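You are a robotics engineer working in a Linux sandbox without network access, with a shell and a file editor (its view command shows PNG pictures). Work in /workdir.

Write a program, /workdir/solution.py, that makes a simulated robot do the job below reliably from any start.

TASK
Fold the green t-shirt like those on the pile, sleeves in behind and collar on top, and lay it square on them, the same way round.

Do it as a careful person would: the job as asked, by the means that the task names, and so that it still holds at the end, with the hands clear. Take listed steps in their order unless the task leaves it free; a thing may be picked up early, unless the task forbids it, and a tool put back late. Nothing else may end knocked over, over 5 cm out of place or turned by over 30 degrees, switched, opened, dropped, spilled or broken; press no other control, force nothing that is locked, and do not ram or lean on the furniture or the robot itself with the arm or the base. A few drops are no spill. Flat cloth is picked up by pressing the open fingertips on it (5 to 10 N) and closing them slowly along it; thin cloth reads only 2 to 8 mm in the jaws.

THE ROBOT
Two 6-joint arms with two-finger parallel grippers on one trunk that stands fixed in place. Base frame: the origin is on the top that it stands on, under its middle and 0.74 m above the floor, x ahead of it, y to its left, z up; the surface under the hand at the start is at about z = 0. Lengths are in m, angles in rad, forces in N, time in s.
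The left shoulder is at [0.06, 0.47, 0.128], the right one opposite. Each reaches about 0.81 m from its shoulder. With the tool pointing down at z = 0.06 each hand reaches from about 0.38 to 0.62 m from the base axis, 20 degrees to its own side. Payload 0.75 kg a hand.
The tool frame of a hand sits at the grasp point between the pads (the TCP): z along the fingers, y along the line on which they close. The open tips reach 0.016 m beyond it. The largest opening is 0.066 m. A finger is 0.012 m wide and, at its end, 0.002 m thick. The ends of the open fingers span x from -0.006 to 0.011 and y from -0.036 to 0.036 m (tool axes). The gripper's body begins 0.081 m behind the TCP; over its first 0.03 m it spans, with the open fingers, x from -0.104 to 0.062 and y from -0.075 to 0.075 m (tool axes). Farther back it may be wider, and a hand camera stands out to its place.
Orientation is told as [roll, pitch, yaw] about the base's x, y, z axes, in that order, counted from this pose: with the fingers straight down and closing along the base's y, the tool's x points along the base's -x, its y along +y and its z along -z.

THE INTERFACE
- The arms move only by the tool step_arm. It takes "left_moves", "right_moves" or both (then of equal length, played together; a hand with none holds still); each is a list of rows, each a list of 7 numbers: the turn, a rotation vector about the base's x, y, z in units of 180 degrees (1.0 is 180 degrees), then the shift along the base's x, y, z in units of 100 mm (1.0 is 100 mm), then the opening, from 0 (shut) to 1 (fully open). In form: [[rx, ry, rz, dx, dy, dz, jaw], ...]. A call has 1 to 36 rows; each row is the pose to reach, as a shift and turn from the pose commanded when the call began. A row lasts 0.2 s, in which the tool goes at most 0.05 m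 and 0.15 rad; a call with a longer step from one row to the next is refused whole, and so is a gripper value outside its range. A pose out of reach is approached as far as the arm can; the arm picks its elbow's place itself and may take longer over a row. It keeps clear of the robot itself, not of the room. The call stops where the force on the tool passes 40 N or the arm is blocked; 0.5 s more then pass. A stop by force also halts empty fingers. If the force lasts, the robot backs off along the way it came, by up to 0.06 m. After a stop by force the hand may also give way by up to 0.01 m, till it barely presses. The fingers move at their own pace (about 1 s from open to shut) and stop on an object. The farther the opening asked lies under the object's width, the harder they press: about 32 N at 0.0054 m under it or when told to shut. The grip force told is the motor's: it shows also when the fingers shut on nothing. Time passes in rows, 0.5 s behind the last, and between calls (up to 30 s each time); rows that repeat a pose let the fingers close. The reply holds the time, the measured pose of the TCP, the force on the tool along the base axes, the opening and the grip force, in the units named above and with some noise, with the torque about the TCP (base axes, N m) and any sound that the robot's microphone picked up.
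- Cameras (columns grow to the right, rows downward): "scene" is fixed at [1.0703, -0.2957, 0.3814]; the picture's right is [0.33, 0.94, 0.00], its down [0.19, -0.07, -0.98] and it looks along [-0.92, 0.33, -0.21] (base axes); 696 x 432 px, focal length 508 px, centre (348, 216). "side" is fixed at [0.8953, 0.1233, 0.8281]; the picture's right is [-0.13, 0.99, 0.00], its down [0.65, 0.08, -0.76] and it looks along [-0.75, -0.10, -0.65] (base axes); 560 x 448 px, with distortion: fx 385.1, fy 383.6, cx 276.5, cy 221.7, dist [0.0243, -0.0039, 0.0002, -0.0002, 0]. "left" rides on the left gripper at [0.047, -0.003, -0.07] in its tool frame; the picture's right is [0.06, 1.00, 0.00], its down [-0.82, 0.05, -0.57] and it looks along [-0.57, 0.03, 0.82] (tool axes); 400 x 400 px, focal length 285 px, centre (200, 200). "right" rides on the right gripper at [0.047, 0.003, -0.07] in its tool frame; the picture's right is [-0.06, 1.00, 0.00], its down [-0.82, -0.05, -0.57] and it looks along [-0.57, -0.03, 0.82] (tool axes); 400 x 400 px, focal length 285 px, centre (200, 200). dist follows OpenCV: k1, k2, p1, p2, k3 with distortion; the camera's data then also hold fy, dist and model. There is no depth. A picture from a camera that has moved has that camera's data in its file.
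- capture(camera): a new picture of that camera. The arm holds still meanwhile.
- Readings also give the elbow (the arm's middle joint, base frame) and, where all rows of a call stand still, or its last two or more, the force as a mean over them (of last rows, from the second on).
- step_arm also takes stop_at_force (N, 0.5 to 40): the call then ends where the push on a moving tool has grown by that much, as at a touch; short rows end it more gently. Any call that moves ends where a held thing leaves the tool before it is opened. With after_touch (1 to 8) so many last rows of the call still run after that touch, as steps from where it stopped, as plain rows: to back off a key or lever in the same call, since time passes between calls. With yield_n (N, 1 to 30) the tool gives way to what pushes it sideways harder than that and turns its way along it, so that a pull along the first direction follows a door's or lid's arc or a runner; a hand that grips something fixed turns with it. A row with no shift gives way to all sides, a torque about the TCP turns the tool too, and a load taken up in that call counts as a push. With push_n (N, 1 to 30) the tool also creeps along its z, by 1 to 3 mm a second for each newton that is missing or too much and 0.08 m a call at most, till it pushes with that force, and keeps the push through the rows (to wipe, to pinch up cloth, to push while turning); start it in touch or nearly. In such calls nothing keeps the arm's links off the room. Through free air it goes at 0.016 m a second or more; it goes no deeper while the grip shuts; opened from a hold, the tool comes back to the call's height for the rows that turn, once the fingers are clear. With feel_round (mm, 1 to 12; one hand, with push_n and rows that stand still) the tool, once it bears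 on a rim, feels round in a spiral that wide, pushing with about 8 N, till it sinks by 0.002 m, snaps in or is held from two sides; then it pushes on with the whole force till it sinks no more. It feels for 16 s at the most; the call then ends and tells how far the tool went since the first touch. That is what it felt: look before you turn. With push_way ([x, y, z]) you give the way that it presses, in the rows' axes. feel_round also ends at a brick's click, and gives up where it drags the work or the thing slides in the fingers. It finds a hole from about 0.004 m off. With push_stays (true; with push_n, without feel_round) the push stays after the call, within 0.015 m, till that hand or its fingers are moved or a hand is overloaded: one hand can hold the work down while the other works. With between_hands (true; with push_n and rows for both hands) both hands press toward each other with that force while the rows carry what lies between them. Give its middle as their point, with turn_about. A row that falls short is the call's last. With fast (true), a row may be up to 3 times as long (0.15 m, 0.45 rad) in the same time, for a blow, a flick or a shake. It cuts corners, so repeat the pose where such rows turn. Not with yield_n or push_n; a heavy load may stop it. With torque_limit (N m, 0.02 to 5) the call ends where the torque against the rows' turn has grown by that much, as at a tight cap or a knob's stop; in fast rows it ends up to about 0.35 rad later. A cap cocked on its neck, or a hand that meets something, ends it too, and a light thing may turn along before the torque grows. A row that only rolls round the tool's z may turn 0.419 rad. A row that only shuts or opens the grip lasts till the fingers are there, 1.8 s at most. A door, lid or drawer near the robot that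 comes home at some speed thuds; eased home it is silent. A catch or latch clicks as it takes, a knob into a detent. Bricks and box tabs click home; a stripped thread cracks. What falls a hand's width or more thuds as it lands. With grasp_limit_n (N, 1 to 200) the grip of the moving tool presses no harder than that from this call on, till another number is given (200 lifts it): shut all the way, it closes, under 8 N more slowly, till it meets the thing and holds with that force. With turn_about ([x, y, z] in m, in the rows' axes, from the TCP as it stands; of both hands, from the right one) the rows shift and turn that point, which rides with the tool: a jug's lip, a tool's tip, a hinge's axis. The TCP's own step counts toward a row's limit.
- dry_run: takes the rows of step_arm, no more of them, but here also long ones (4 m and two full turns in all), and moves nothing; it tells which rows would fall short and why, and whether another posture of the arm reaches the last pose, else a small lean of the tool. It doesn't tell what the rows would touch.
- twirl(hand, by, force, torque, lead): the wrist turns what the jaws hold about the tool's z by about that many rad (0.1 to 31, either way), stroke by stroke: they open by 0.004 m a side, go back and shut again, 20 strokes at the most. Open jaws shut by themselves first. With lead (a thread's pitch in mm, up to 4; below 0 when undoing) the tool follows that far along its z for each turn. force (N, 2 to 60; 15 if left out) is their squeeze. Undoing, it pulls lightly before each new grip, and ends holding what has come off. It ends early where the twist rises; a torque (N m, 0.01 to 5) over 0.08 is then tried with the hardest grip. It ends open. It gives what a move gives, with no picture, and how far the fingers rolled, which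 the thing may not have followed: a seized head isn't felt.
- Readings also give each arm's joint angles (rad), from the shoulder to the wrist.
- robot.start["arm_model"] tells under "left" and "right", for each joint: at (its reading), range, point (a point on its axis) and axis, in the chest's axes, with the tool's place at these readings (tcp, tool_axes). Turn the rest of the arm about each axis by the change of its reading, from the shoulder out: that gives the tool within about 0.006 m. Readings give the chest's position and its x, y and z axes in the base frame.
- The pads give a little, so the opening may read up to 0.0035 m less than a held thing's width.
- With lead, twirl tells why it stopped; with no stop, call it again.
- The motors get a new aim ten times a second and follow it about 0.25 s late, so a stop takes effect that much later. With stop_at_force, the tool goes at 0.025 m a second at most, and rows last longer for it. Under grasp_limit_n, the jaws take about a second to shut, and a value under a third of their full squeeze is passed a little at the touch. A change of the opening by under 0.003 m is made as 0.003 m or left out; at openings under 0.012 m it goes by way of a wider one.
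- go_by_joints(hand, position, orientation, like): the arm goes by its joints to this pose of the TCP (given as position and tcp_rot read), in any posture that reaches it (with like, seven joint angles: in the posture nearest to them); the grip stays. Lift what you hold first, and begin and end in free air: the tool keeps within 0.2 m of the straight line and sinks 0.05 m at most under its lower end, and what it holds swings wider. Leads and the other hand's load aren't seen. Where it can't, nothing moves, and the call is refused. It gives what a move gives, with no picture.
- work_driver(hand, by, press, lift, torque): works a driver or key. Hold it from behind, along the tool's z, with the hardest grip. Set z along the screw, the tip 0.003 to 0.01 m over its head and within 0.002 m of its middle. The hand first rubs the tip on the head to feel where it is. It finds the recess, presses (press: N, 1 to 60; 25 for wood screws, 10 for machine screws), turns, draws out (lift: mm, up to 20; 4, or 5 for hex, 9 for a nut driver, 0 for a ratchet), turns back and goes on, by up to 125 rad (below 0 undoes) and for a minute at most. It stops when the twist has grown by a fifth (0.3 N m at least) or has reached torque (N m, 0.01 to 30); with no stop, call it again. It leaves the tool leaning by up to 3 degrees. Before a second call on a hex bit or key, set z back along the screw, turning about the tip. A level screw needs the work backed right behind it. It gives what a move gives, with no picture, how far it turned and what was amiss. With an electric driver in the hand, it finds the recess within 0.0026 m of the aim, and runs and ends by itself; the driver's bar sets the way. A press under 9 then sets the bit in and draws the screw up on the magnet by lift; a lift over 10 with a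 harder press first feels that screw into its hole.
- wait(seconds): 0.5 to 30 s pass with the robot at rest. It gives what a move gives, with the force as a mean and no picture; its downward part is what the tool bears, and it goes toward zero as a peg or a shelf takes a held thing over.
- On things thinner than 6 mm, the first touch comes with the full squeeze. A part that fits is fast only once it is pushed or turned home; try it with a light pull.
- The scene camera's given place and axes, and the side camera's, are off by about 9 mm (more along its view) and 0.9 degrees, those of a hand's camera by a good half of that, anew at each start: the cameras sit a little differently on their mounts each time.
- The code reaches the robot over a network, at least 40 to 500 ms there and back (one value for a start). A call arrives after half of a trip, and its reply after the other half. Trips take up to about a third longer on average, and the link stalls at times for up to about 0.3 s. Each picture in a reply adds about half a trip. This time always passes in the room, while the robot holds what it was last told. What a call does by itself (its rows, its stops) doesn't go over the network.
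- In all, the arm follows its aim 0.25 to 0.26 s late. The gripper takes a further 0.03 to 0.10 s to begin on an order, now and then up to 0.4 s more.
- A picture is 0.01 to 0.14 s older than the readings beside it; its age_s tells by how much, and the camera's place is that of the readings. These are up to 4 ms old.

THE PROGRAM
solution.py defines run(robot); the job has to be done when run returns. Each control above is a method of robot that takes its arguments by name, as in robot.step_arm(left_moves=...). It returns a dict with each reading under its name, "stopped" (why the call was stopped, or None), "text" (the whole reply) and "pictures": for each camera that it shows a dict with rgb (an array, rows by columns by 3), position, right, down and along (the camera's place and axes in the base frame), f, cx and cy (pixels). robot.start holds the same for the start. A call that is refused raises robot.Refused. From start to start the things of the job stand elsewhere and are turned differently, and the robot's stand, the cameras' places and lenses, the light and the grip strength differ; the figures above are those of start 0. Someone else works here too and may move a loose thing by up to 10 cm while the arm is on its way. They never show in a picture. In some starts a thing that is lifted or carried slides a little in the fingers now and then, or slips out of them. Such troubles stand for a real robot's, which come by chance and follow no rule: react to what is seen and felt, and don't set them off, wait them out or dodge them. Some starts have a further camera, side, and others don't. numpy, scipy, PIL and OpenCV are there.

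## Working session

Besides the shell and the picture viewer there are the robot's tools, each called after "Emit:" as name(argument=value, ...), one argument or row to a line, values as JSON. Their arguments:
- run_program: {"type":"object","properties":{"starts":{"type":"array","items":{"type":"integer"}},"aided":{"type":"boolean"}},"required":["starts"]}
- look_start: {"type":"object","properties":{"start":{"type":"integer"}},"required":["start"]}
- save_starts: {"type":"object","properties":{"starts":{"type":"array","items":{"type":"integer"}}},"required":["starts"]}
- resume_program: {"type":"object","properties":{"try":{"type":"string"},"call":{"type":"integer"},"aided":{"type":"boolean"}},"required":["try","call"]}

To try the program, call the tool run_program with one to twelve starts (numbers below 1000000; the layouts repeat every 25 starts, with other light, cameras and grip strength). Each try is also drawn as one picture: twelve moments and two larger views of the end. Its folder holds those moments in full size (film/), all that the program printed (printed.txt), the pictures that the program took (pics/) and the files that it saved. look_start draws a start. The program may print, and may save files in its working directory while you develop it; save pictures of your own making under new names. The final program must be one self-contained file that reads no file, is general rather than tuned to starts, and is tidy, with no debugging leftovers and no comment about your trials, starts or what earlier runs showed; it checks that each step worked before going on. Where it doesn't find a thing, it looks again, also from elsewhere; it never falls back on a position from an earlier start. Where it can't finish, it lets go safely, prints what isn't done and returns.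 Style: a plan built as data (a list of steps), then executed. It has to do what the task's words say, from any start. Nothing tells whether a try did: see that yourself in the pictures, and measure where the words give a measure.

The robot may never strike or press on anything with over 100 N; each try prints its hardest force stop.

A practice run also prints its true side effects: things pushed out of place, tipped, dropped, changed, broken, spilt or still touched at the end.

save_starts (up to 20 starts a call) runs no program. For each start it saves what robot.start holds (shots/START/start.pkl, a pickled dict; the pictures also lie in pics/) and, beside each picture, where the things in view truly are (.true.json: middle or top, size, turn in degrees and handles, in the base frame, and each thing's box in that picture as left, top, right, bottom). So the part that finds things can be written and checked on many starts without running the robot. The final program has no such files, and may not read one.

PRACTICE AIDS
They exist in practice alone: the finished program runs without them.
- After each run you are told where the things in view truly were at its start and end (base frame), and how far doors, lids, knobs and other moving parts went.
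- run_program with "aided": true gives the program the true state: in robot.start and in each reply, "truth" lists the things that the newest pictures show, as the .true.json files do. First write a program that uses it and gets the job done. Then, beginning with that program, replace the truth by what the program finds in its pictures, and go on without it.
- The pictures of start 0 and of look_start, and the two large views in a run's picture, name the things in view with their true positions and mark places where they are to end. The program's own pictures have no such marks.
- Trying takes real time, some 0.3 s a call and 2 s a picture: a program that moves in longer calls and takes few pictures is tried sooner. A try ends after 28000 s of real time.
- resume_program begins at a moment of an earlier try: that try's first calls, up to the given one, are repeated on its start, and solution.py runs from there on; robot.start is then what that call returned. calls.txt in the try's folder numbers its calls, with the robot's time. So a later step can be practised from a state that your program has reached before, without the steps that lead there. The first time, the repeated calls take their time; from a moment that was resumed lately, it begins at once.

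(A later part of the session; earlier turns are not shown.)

```bash
cd /workdir && cat dev/harness.py dev/e8.py dev/c1.py dev/sv.py dev/v1.py dev/res.py dev/mk.sh; ls runs/019_start3 runs/019_start3/film; cat runs/019_start3/log.txt | head -80
```

```text
import time as _time, pickle as _pickle, builtins as _b, os as _os
np.set_printoptions(precision=3,suppress=True,linewidth=220)
_LOG=open('log.txt','w'); _W0=_time.time(); REC=[]
ST=int(re.findall(r'start(\d+)',_os.getcwd())[0]) if '_start' in _os.getcwd() else 0
def print(*a):
    _LOG.write(' '.join(str(x) for x in a)+'\n'); _LOG.flush()
class Spy:
    def __init__(s,robot):
        global SPY
        SPY=s; s._r=robot; s.start=robot.start; s.Refused=robot.Refused; s.n=0; s.rig=None; s.truth=robot.start.get('truth')
    def __getattr__(s,name):
        def call(**k):
            res=getattr(s._r,name)(**k); s.n+=1
            if res.get('truth'): s.truth=res['truth']
            e={a:b for a,b in res.items() if a not in('text','pictures')}; e.update(call=name,n=s.n,args={a:b for a,b in k.items() if 'moves' not in a}); REC.append(e)
            if name!='capture':
                hs=[h for h in HANDS if h+'_moves' in k]
                print(f"  #{s.n} [{_time.time()-_W0:.0f}s t={res.get('t')}] rows={len(k[hs[0]+'_moves']) if hs else ''} {e['args']}",*[f"| {h[0]} {res[h+'_position']} F{res[h+'_force']} gap {res[h+'_finger_gap']}" for h in hs])
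                extra=[l[:150] for l in res.get('text','').split('\n') if l and not l.startswith(('t:','left_','right_','chest','stops so far','left joints','right joints'))]
                if extra: print('      TEXT',extra)
            return res
        return call
    def shirt(s):
        t=[x for x in (s.truth or []) if 'green' in x['name']]
        return t[0] if t else None
def tru():
    t=SPY.shirt()
    if t: print('   TRUTH',t['own_corners'],t['neck'],t['lies_open'],t['top_z'])
def slabs(): print('   SLABS',[(x['centre'],x.get('yaw')) for x in SPY.truth or [] if 'folded' in x['name']])
VIEWS=[]; TAG=['']
_look=Rig.look
def _spy_look(self,hand):
    v=_look(self,hand); VIEWS.append(dict(n=self.robot.n,hand=hand,joints=v.joints,rgb=v.rgb,focal=v.focal,centre=v.centre,mount=v.mount,mount_axes=v.mount_axes,error=self.error[hand].copy(),truth=self.robot.truth,tag=TAG[0])); return v
Rig.look=_spy_look
_play=Rig.play
def _spy_play(self,rows,loaded=False,**o):
    r=_play(self,rows,loaded,**o)
    if r: print('      ENDED',r)
    REC[-1]['aim']={h:rows[h][-1] for h in rows}; REC[-1]['where']={h:self.where(h) for h in HANDS}
    print('       off(mm)',*[f"{h[0]} {((self.where(h)-rows[h][-1])[:3]*1000).round(0)} aim {rows[h][-1]}" for h in rows])
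    return r
Rig.play=_spy_play
def dump(**k): _pickle.dump(dict(rec=REC,views=VIEWS,**k),open('log.pkl','wb'))
def traced(name,after=None,tag=True):
    f=globals()[name]
    def g(*a,**k):
        print('>>',name,*[x for x in a if isinstance(x,(np.ndarray,float,int,str)) and np.size(x)<8])
        if tag: TAG[0]=name
        try: r=f(*a,**k)
        except Trouble as e:
            print('!!',name,repr(e)); raise
        if after: after(r,*a)
        return r
    globals()[name]=g
_run=run
def _lay(l): return f"L {l.length:.3f} up {heading(l.up):.2f} hem {l.hem} reach {[round(l.edge(s,-0.1,0.07),3) for s in (1,-1)]} top {[round(l.top(0.1*s),3) for s in (1,-1)]} vmax {l.v.max():.3f} {l.v.min():.3f} open {l.is_open()}"
_see=see_shirt
def see_shirt(rig,z=0.006):
    f=_see(rig,z); c,up,m=f.hem(); print(f'SHIRT #{SPY.n} t={rig.reading["t"]} area {f.area:.3f} bee {f.emblem_area:.4f} misfit {m:.3f}',_lay(layout_from_hem(f,c,up))); tru(); return f
for n_ in 'spread_by_ends spread_again pull_sleeves fold_sleeve fold_hem_corner fold_side fold_in_half fetch_pile draw_parcel return_pile clear_lane'.split(): traced(n_)
traced('lay_by_hem',lambda r,rig,poses,lay,flips: print('HEMLAY',lay,flips))
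traced('fold_over',lambda r,job,*a: print('FOLDED',_lay(job.layout)),tag=False)
traced('shove',lambda r,rig,hand,poses,way: print('PUSH',hand,'lean %.2f'%(poses[0][LEAN]@way),poses[0][:2],poses[-1][:2]))
def _sp(r,rig,near,st): p=pile_place(r); print('SEEN',p,'miss',p[:2]-near[:2]); slabs()
traced('see_pile',_sp)
def _ss(r,job): print('STACK off',r,'box',job.parcel.box(job.pile[2]),'pile',job.pile); tru(); slabs()
traced('see_stack',_ss)
for k_,s_ in enumerate(PLAN):
    if getattr(s_.action,'__name__','') in globals(): PLAN[k_]=s_._replace(action=globals()[s_.action.__name__],back_to=globals()[s_.back_to.__name__])
    else: PLAN[k_]=s_._replace(back_to=globals()[s_.back_to.__name__])
_demand=Job.demand
def demand(self,holds,complaint,patience):
    if not holds: print('DEMAND failed:',complaint,self.parcel and self.parcel.box(heading(-self.lay.up)))
    if GATES(complaint): _demand(self,holds,complaint,patience)
Job.demand=demand
_init=Job.__init__
def init(self,robot):
    global JOB
    _init(self,robot); JOB=self
Job.__init__=init
import traceback as _tb
def run(robot):
    configure()
    try: _run(Spy(robot))
    except Exception: print('CRASH',_tb.format_exc())
    finally:
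        print('END',JOB.rig.reading['t'],_time.time()-_W0); tru(); slabs(); dump(error=JOB.rig.error,skip=28)
def GATES(c): return c.startswith('the shirt no longer')
def configure():
    global TIME_LIMIT,MAX_SETBACKS
    TIME_LIMIT,MAX_SETBACKS=700,3
    VARIANT[:]=[ST//25%2,ST//50%2]; print('VARIANT',VARIANT)
exec(open('/workdir/dev/lib.py').read())
# ortho pictures of two-camera surveys with tags; args: run size start[:first_n[:last_n]]...
n=int(sys.argv[1]); size=int(sys.argv[2]); rows=[]
for a in sys.argv[3:]:
    a=[int(x) for x in a.split(':')]; a+=[0,9999][len(a)-1:]
    d=load(f'/workdir/runs/{n:03d}_start{a[0]}'); groups=[]
    for v in d['views'][d.get('skip',28):]:
        if groups and (v['n']-groups[-1][-1]['n']<=1 or v['tag']=='see_stack'==groups[-1][-1]['tag'] and len(groups[-1])==1): groups[-1].append(v)
        else: groups.append([v])
    for g in groups:
        if len(g)==2 and a[1]<=g[0]['n']<=a[2]:
            im,G=ortho([mkview(v) for v in g],Grid((0.04,-0.32),(0.68,0.32),0.0015),z=0.05 if g[0]['tag']=='see_stack' else 0.005); im=show(im)
            cv2.putText(im,f"{a[0]}:{g[1]['n']} {g[0]['tag'].replace('fold_','').replace('spread','sp')[:11]}",(5,28),0,1.0,(0,0,255),2); rows.append(im)
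mont(rows,'/workdir/tmp/a.jpg',size,1800//size)
exec(open('/workdir/dev/lib.py').read())
# raw views with footprints: args run:start:first_n:last_n ...
ims=[]
for a in sys.argv[1:]:
    n,st,lo,hi=map(int,a.split(':')); d=load(f'/workdir/runs/{n:03d}_start{st}')
    for v in d['views']:
        if lo<=v['n']<=hi:
            V=mkview(v); im=V.rgb[...,::-1].copy(); f=Footprint([V])
            if f.found:
                for p in V.project(np.column_stack([f.outline,np.full(len(f.outline),0.006)])): cv2.circle(im,np.int32(p),1,(255,0,255),-1)
            cv2.putText(im,f"{st}:{v['n']} {f.area:.3f}",(5,390),0,0.8,(0,0,255),2); ims.append(im)
mont(ims,'/workdir/tmp/a.jpg',320,5)
# prints a header that gives a resumed program the calibration of an earlier try
import sys,pickle,numpy as np
d=pickle.load(open(f'/workdir/runs/{sys.argv[1]}/log.pkl','rb'))
open('/workdir/dev/err.py','w').write('ERR={'+','.join(f'{h!r}:np.array({np.round(e,5).tolist()})' for h,e in d['error'].items())+'}\n')
#!/bin/bash
cd /workdir && cat src/[a-y]_*.py dev/harness.py "$@" > solution.py && python -c "import ast;ast.parse(open('solution.py').read())" && python -m pyflakes solution.py 2>/dev/null | grep -v "unused\|redefin" ; date
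runs/019_start3:
calls.txt
film
film.png
log.pkl
log.txt
pics
printed.txt
solution.py

runs/019_start3/film:
00_0s.png
01_29s.png
02_81s.png
03_117s.png
04_148s.png
05_184s.png
06_265s.png
07_331s.png
08_414s.png
09_515s.png
10_712s.png
11_814s.png
VARIANT [0, 0]
  #1 [1s t=0.9] rows=1 {'fast': True} | l [0.3326, 0.4414, 0.283] F[2.1, -0.7, 1.7] gap 0.0659 | r [0.3322, -0.4401, 0.2808] F[2.6, 0.2, 2.2] gap 0.0659
       off(mm) l [3. 1. 3.] aim [0.33  0.44  0.28  0.    0.    0.    0.066] r [ 2. -0.  1.] aim [ 0.33  -0.44   0.28   0.     0.     0.     0.066]
  #2 [3s t=5.2] rows=17 {'fast': True} | l [0.301, 0.1108, 0.4663] F[-1.4, 3.2, -3.2] gap 0.0659 | r [0.2963, -0.3658, 0.4709] F[0.6, -0.1, -1.9] gap 0.0659
       off(mm) l [ 1. -0. -4.] aim [ 0.3    0.111  0.471  0.216 -0.904  1.938  0.066] r [ 2. -1. -3.] aim [ 0.295 -0.365  0.473  0.543  0.443  3.118  0.066]
  #5 [7s t=8.8] rows=8 {'fast': True} | l [0.392, 0.1297, 0.3207] F[-5.6, 2.4, -2.5] gap 0.0659 | r [0.4022, -0.3704, 0.4209] F[0.8, 0.2, 2.3] gap 0.0659
       off(mm) l [-0.  0. -2.] aim [ 0.392  0.129  0.323 -0.523 -0.82   1.264  0.066] r [-3.  0.  4.] aim [ 0.405 -0.37   0.416  0.625 -0.292  2.864  0.066]
  #8 [10s t=12.9] rows=10 {'fast': True} | l [0.2182, 0.0956, 0.34] F[-3.1, 5.2, -4.1] gap 0.0659 | r [0.4041, -0.4639, 0.3244] F[-4.2, -0.5, -4.2] gap 0.0659
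       off(mm) l [-0. -1.  1.] aim [ 0.219  0.097  0.339 -0.609 -0.182 -0.188  0.066] r [-1.  0. -1.] aim [ 0.405 -0.464  0.325 -0.196 -0.154  1.586  0.066]
  #11 [13s t=16.4] rows=8 {'fast': True} | l [0.2678, 0.1252, 0.2809] F[2.3, -4.4, 2.7] gap 0.0659 | r [0.3269, -0.3725, 0.2801] F[2.8, 2.4, 0.9] gap 0.0659
       off(mm) l [ 0. -4. -6.] aim [ 0.268  0.129  0.287  0.055  0.132 -1.042  0.066] r [ 1.  2. -1.] aim [ 0.326 -0.375  0.281  0.077 -0.733  1.134  0.066]
  #14 [17s t=21.3] rows=15 {'fast': True} | l [0.3594, 0.1855, 0.3696] F[-2.9, 4.9, -5.7] gap 0.0659 | r [0.3245, -0.4588, 0.2858] F[0.5, 0.7, 1.6] gap 0.0659
       off(mm) l [-1. -1.  3.] aim [ 0.361  0.186  0.367  0.353  0.322 -2.174  0.066] r [-0. -1.  3.] aim [ 0.325 -0.457  0.283 -0.099  0.733 -0.806  0.066]
  #17 [20s t=24.8] rows=8 {'fast': True} | l [0.2553, 0.0827, 0.2983] F[2.4, -5.9, 3.5] gap 0.0659 | r [0.4381, -0.4106, 0.2943] F[-4.9, 0.7, -3.8] gap 0.0659
       off(mm) l [ 1. -1. -3.] aim [ 0.255  0.083  0.301  0.288 -0.202 -3.112  0.066] r [-1. -1. -3.] aim [ 0.439 -0.409  0.297 -0.244  0.471 -1.402  0.066]
  #20 [24s t=28.8] rows=10 {'fast': True} | l [0.4123, 0.1597, 0.4406] F[-2.6, 3.5, -5.7] gap 0.0659 | r [0.3626, -0.4102, 0.4358] F[1.4, -0.2, 1.4] gap 0.0659
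       off(mm) l [0. 1. 2.] aim [ 0.412  0.159  0.439  0.464 -0.463 -3.476  0.066] r [ 1. -1. -1.] aim [ 0.361 -0.409  0.436  0.502  0.462 -2.546  0.066]
  #23 [29s t=35.7] rows=25 {'fast': True} | l [0.3645, 0.4117, 0.4397] F[1.5, -0.2, 3.4] gap 0.0659 | r [0.412, -0.159, 0.4345] F[-3.4, -3.9, -4.7] gap 0.0659
       off(mm) l [3. 2. 3.] aim [ 0.361  0.409  0.436  0.502 -0.462  2.546  0.066] r [ 0.  0. -4.] aim [ 0.412 -0.159  0.439  0.464  0.463  3.476  0.066]
  #26 [33s t=39.4] rows=9 {'fast': True} | l [0.4362, 0.412, 0.298] F[-5.5, 0.0, -3.5] gap 0.0659 | r [0.2537, -0.0822, 0.3052] F[0.7, 0.0, 2.0] gap 0.0659
       off(mm) l [-3.  3.  1.] aim [ 0.439  0.409  0.297 -0.244 -0.471  1.402  0.066] r [-1.  1.  4.] aim [ 0.255 -0.083  0.301  0.288  0.202  3.112  0.066]
  #29 [36s t=42.8] rows=8 {'fast': True} | l [0.3271, 0.459, 0.2834] F[3.6, 0.8, 2.3] gap 0.0659 | r [0.3603, -0.185, 0.3652] F[-3.6, -5.1, -4.7] gap 0.0659
       off(mm) l [2. 2. 1.] aim [ 0.325  0.457  0.283 -0.099 -0.733  0.806  0.066] r [-1.  1. -2.] aim [ 0.361 -0.186  0.367  0.353 -0.322  2.174  0.066]
  #32 [41s t=47.7] rows=15 {'fast': True} | l [0.3229, 0.3748, 0.2827] F[-0.8, 2.3, -1.7] gap 0.0659 | r [0.2699, -0.1268, 0.2799] F[2.2, 5.4, 1.3] gap 0.0659
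       off(mm) l [-3.  0.  2.] aim [ 0.326  0.375  0.281  0.077  0.733 -1.134  0.066] r [ 2.  2. -7.] aim [ 0.268 -0.129  0.287  0.055 -0.132  1.042  0.066]
  #35 [44s t=51.2] rows=8 {'fast': True} | l [0.4034, 0.4635, 0.3256] F[-5.1, 1.4, -4.6] gap 0.0659 | r [0.2177, -0.0978, 0.3415] F[-4.1, -4.3, -3.1] gap 0.0659
       off(mm) l [-2. -1.  0.] aim [ 0.405  0.464  0.325 -0.196  0.154 -1.586  0.066] r [-1. -1.  3.] aim [ 0.219 -0.097  0.339 -0.609  0.182  0.188  0.066]
  #38 [47s t=55.0] rows=10 {'fast': True} | l [0.4077, 0.3671, 0.4142] F[3.5, -1.4, 3.0] gap 0.0659 | r [0.391, -0.1313, 0.3255] F[-1.8, -0.8, 0.4] gap 0.0659
       off(mm) l [ 3. -3. -2.] aim [ 0.405  0.37   0.416  0.625  0.292 -2.864  0.066] r [-1. -2.  2.] aim [ 0.392 -0.129  0.323 -0.523  0.82  -1.264  0.066]
  #41 [50s t=58.5] rows=8 {'fast': True} | l [0.2955, 0.3652, 0.4773] F[2.0, -1.7, 2.9] gap 0.0659 | r [0.3056, -0.1066, 0.4601] F[0.2, 0.4, -1.9] gap 0.0659
       off(mm) l [1. 0. 4.] aim [ 0.295  0.365  0.473  0.543 -0.443 -3.118  0.066] r [  5.   5. -11.] aim [ 0.3   -0.111  0.471  0.216  0.904 -1.938  0.066]
>> clear_lane
  #44 [77s t=72.0] rows=19 {'fast': True} | l [0.3363, 0.155, 0.4804] F[-2.6, 2.3, -6.3] gap 0.0659 | r [0.3453, -0.1759, 0.4813] F[-1.6, -1.3, -3.6] gap 0.0659
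       off(mm) l [-1. -0. -3.] aim [ 0.343  0.163  0.487  0.527 -0.528 -3.714  0.066] r [1. 1. 2.] aim [ 0.343 -0.163  0.487  0.527  0.528  3.714  0.066]
SHIRT #46 t=72.0 area 0.031 bee 0.0008 misfit 0.354 L 0.140 up -2.39 hem [ 0.39  -0.125] reach [np.float64(0.104), np.float64(0.141)] top [np.float64(-0.05), np.float64(-0.017)] vmax 0.104 -0.141 open False
   TRUTH [[0.372, -0.141, 0.001], [0.324, -0.14, 0.001], [0.27, -0.075, 0.002], [0.345, -0.254, 0.005]] [0.273, -0.176, 0.002] 0.21 0.091
>> spread_by_ends 2
  #47 [82s t=76.7] rows=14 {'fast': True} | l [0.3275, 0.4287, 0.2813] F[1.9, -1.1, 1.6] gap 0.0659
       off(mm) l [-1. -1.  4.] aim [0.33  0.44  0.28  0.    0.    0.    0.066]
  #48 [86s t=80.7] rows=15 {'fast': True} | r [0.2791, -0.1001, 0.0588] F[0.9, 0.2, 1.6] gap 0.0481
       off(mm) r [-2. -4.  8.] aim [ 0.279 -0.081  0.051  0.     0.     0.379  0.048]
  #49 [94s t=82.2] rows=3 {} | r [0.2795, -0.0978, 0.024] F[0.0, 0.8, 2.5] gap 0.0481
       off(mm) r [-1. -2.  4.] aim [ 0.279 -0.081  0.02   0.     0.     0.379  0.048]
  #50 [122s t=85.0] rows=5 {'push_n': 7} | r [0.2791, -0.0954, 0.0176] F[-0.8, 0.0, 10.6] gap 0.0074
       off(mm) r [-2.  0. -2.] aim [ 0.279 -0.081  0.02   0.     0.     0.379  0.   ]
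  #51 [220s t=93.1] rows=36 {'fast': True} | r [0.4346, -0.139, 0.2663] F[-1.7, -2.0, -1.2] gap 0.0065
  #52 [240s t=94.7] rows=3 {'fast': True} | r [0.4885, -0.1824, 0.1709] F[-6.0, -4.3, -3.6] gap 0.0065
       off(mm) r [-2. -3. -9.] aim [ 0.495 -0.165  0.18   0.     0.     0.387  0.   ]
  #53 [254s t=96.4] rows=4 {'fast': True} | l [0.2295, 0.1455, 0.3714] F[-3.6, 3.7, -4.9] gap 0.0659
       off(mm) l [-0. -1. -3.] aim [ 0.236  0.15   0.373 -0.38  -0.185 -0.36   0.066]
  #55 [269s t=98.0] rows=1 {} | r [0.4895, -0.1824, 0.136] F[1.9, 2.3, 2.1] gap 0.0065
       off(mm) r [-0. -2. -4.] aim [ 0.494 -0.166  0.14  -0.008 -0.002  0.386  0.   ]
  #56 [281s t=99.5] rows=1 {} | r [0.49, -0.1834, 0.135] F[2.1, 2.3, 1.9] gap 0.0405
       off(mm) r [ 0. -2. -3.] aim [ 0.494 -0.167  0.138 -0.013 -0.006  0.385  0.04 ]
  #57 [287s t=100.5] rows=1 {} | r [0.4893, -0.1837, 0.1466] F[-5.0, -3.7, -1.7] gap 0.0405
       off(mm) r [-0. -2. -7.] aim [ 0.494 -0.167  0.153 -0.013 -0.006  0.385  0.04 ]
  #58 [288s t=102.2] rows=4 {'fast': True} | l [0.3279, 0.4293, 0.2786] F[2.8, 0.1, 0.4] gap 0.0659
       off(mm) l [-0. -0.  1.] aim [0.33  0.44  0.28  0.    0.    0.    0.066]
  #59 [291s t=104.1] rows=5 {'fast': True} | r [0.3928, -0.1075, 0.052] F[0.7, 0.1, 1.1] gap 0.0481
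       off(mm) r [-2. -1.  1.] aim [ 0.395 -0.092  0.051  0.     0.     1.014  0.048]
  #60 [300s t=105.5] rows=3 {} | r [0.3934, -0.1063, 0.0202] F[-0.2, 0.5, 1.3] gap 0.0481
       off(mm) r [-1.  0.  1.] aim [ 0.395 -0.092  0.02   0.     0.     1.014  0.048]
  #61 [324s t=108.8] rows=5 {'push_n': 7} | r [0.3989, -0.1103, 0.0164] F[-0.1, -0.6, 9.6] gap 0.0034
       off(mm) r [ 5. -4. -3.] aim [ 0.395 -0.092  0.02   0.     0.     1.014  0.   ]
  #62 [388s t=116.9] rows=36 {'fast': True} | r [0.4143, -0.1181, 0.2983] F[-0.1, 0.9, -0.1] gap 0.0034
  #63 [401s t=118.5] rows=4 {'fast': True} | r [0.4848, -0.1759, 0.1704] F[-6.2, -5.1, -2.4] gap 0.0034
       off(mm) r [-6.  4. -9.] aim [ 0.495 -0.165  0.18   0.     0.     1.008  0.   ]
  #64 [414s t=120.2] rows=4 {'fast': True} | l [0.23, 0.1456, 0.3748] F[-3.4, 3.9, -4.8] gap 0.0659
       off(mm) l [ 0. -1.  0.] aim [ 0.236  0.15   0.373 -0.38  -0.185 -0.36   0.066]
  #66 [442s t=123.8] rows=11 {'fast': True} | l [0.318, -0.0094, 0.0474] F[0.7, -1.3, 1.6] gap 0.045
       off(mm) l [-1.  2.  0.] aim [ 0.327 -0.009  0.051  0.     0.    -2.601  0.045]
  #67 [456s t=125.5] rows=3 {} | l [0.3185, -0.0095, 0.0189] F[-0.6, 1.0, 7.6] gap 0.0446
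       off(mm) l [-1.  2.  3.] aim [ 0.327 -0.009  0.02   0.     0.    -2.601  0.045]
  #68 [507s t=132.1] rows=5 {'push_n': 7} | l [0.319, -0.0102, 0.0188] F[-0.7, 1.6, 8.3] gap 0.0051
       off(mm) l [-0.  1.  3.] aim [ 0.327 -0.009  0.02   0.     0.    -2.601  0.   ]
  #69 [539s t=135.4] rows=12 {'fast': True} | l [0.3794, 0.1159, 0.4769] F[-0.3, 0.1, -1.8] gap 0.0023 | r [0.3868, -0.0941, 0.4703] F[0.4, 0.4, -1.9] gap 0.0034
       off(mm) l [  5.  -8. -19.] aim [ 0.38   0.132  0.5    0.584 -0.618 -3.42   0.   ] r [  4.   9. -20.] aim [ 0.38  -0.092  0.5    0.601  0.71   0.195  0.   ]
  #70 [546s t=136.4] rows=1 {} | l [0.3788, 0.1293, 0.4857] F[0.2, 0.4, -3.1] gap 0.0023 | r [0.3848, -0.1077, 0.4802] F[0.6, 0.1, -2.4] gap 0.0034
       off(mm) l [  4.  -7. -10.] aim [ 0.38   0.144  0.5    0.575 -0.585 -3.42   0.   ] r [  2.   8. -10.] aim [ 0.38  -0.104  0.5    0.593  0.677  0.195  0.   ]
  #71 [552s t=137.4] rows=1 {} | l [0.3782, 0.1434, 0.4919] F[3.4, -3.6, 5.9] gap 0.0023 | r [0.3852, -0.1212, 0.484] F[-0.2, 1.7, -2.5] gap 0.0034
```

View /workdir/start0/pics/000_side.png

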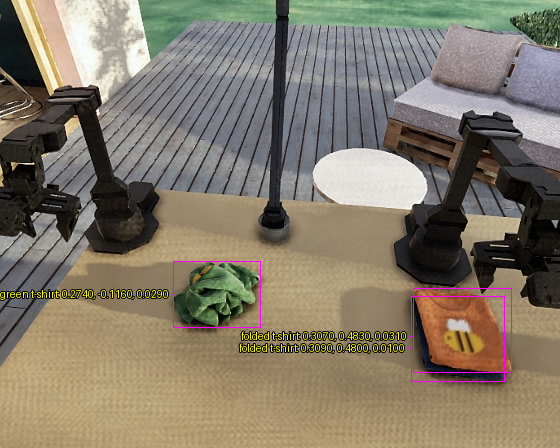

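View /workdir/runs/019_start3/film.png

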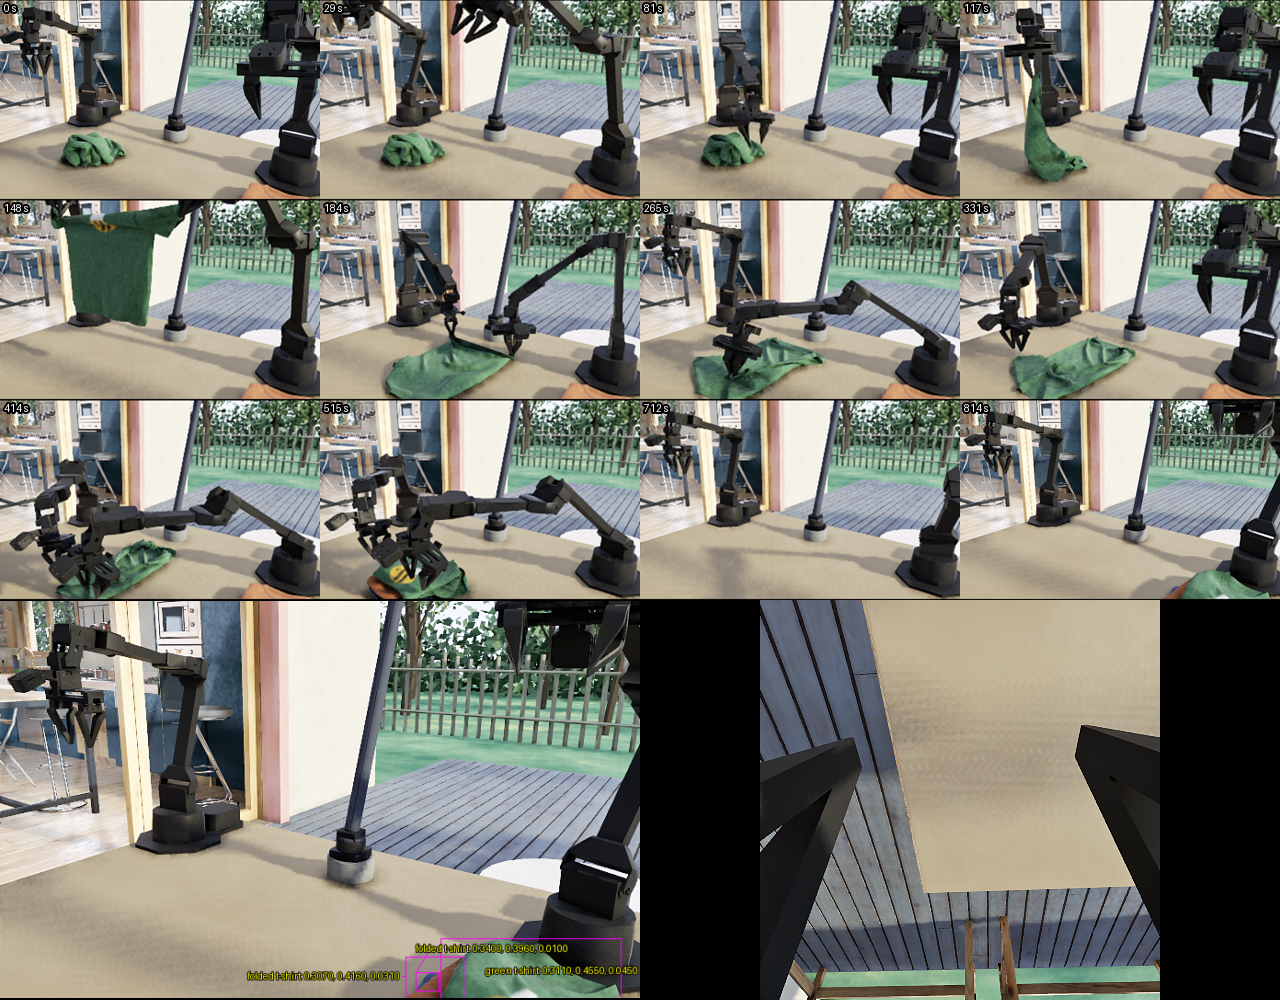

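```bash
cd /workdir && python dev/sv.py 19 300 3 && cat dev/lib.py
```

```text
import pickle,glob,sys,json,re,os
for f in sorted(glob.glob('/workdir/src/[a-y]_*.py')): exec(open(f).read())
sys.path.insert(0,'/workdir/dev'); from mont import mont
np.set_printoptions(precision=3,suppress=True,linewidth=220)
def mkview(d,err=None):
    v=View.__new__(View); v.hand=d['hand']; v.joints=d['joints']; v.rgb=d['rgb']; v.focal=d['focal']; v.centre=d['centre']; v.mount=d['mount']; v.mount_axes=d['mount_axes']; v.truth=d['truth']; v.n=d['n']
    v.clear=np.full(v.rgb.shape[:2],255,np.uint8)
    for o in FINGER_OUTLINES: cv2.fillPoly(v.clear,[np.int32(np.array(o)*v.clear.shape[::-1])],0)
    return v.correct(d['error'] if err is None else err[v.hand])
def load(r): return pickle.load(open(f'{r}/log.pkl','rb'))
def runs(n): return sorted(glob.glob(f'/workdir/runs/{n:03d}_*'),key=lambda r:int(re.findall(r'start(\d+)',r)[0]))
def stno(r): return int(re.findall(r'start(\d+)',r)[0])
PILES={0:(0.307,0.483,91),1:(0.307,0.483,91),2:(0.293,-0.383,-89),3:(0.307,0.483,91),4:(0.407,0.483,91),5:(0.407,0.483,91),6:(0.559,0.407,46),7:(0.343,-0.433,-89),9:(0.559,0.407,46),11:(0.407,0.483,91),13:(0.549,-0.417,-44),15:(0.549,-0.417,-44),22:(0.549,-0.417,-44),24:(0.559,0.407,46)}
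def rect(x,y,a,w=0.189,l=0.229):
    return np.array([[-w,-l],[w,-l],[w,l],[-w,l]])/2@rot_z(math.radians(a))[:2,:2].T+[x,y]
def ortho(V,G=None,z=0.005,truth=True,flip=True):
    G=G or Grid((0.0,-0.42),(0.76,0.42),0.0015)
    acc=np.zeros(G.shape+(3,)); w=np.zeros(G.shape)
    for v in V:
        c,s=G.warp(v,z); d=cv2.distanceTransform(np.uint8(s),cv2.DIST_L2,3).clip(0,60)**4
        d=d*np.where(c.max(-1)<25,0.01,1)
        acc+=c*d[...,None]; w+=d
    im=(acc/np.maximum(w,1e-9)[...,None]).astype(np.uint8)[...,::-1].copy()
    t=[x for x in (V[-1].truth or []) if 'green' in x['name']]
    if t and truth:
        for k,p in enumerate(t[0]['own_corners']+[t[0]['neck']]):
            cv2.circle(im,np.int32(G.pixels(p[:2])),4,[(255,0,0),(255,128,0),(0,0,255),(255,0,255),(0,255,255)][k],-1)
    return im,G
def show(im): return cv2.rotate(im[::-1],cv2.ROTATE_90_COUNTERCLOCKWISE).copy()  # x up, y left
```

View /workdir/tmp/a.jpg

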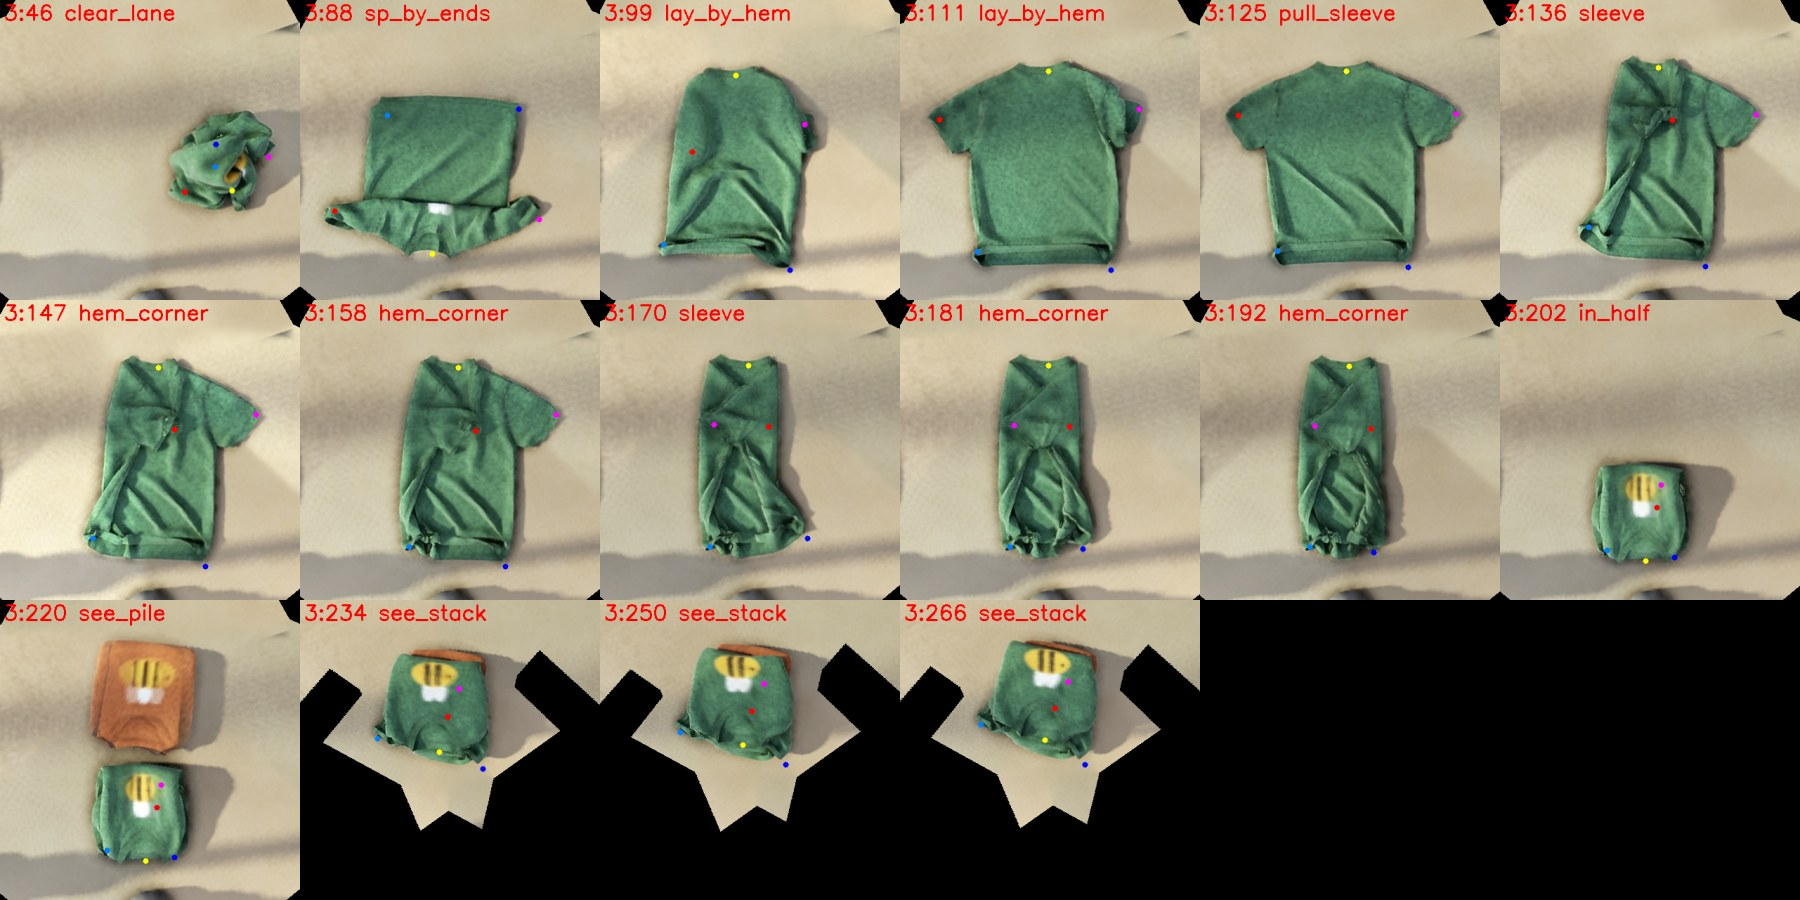

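View /workdir/runs/019_start3/film/04_148s.png

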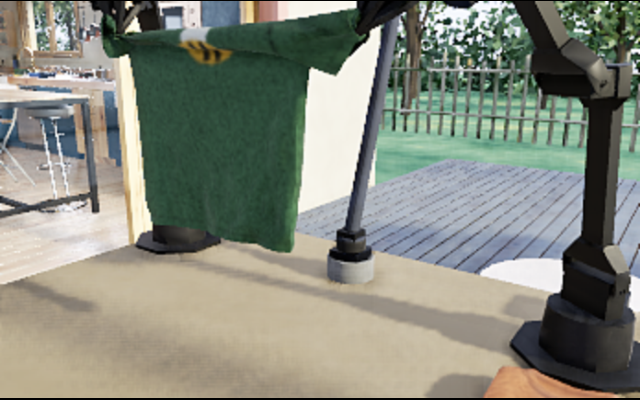

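```bash
cd /workdir && python dev/sv.py 19 200 14:0:200 41:0:230 94:0:160 97:0:200 && grep -c . runs/019_start*/calls.txt && head -5 runs/019_start94/calls.txt
```

```text
runs/019_start14/calls.txt:332
runs/019_start3/calls.txt:369
runs/019_start33/calls.txt:337
runs/019_start40/calls.txt:344
runs/019_start41/calls.txt:358
runs/019_start60/calls.txt:363
runs/019_start62/calls.txt:316
runs/019_start68/calls.txt:332
runs/019_start9/calls.txt:362
runs/019_start92/calls.txt:260
runs/019_start94/calls.txt:319
runs/019_start97/calls.txt:347
1 1.1 s step_arm
2 5.5 s step_arm
3 5.9 s capture
4 6.5 s capture
5 9.2 s step_arm
```

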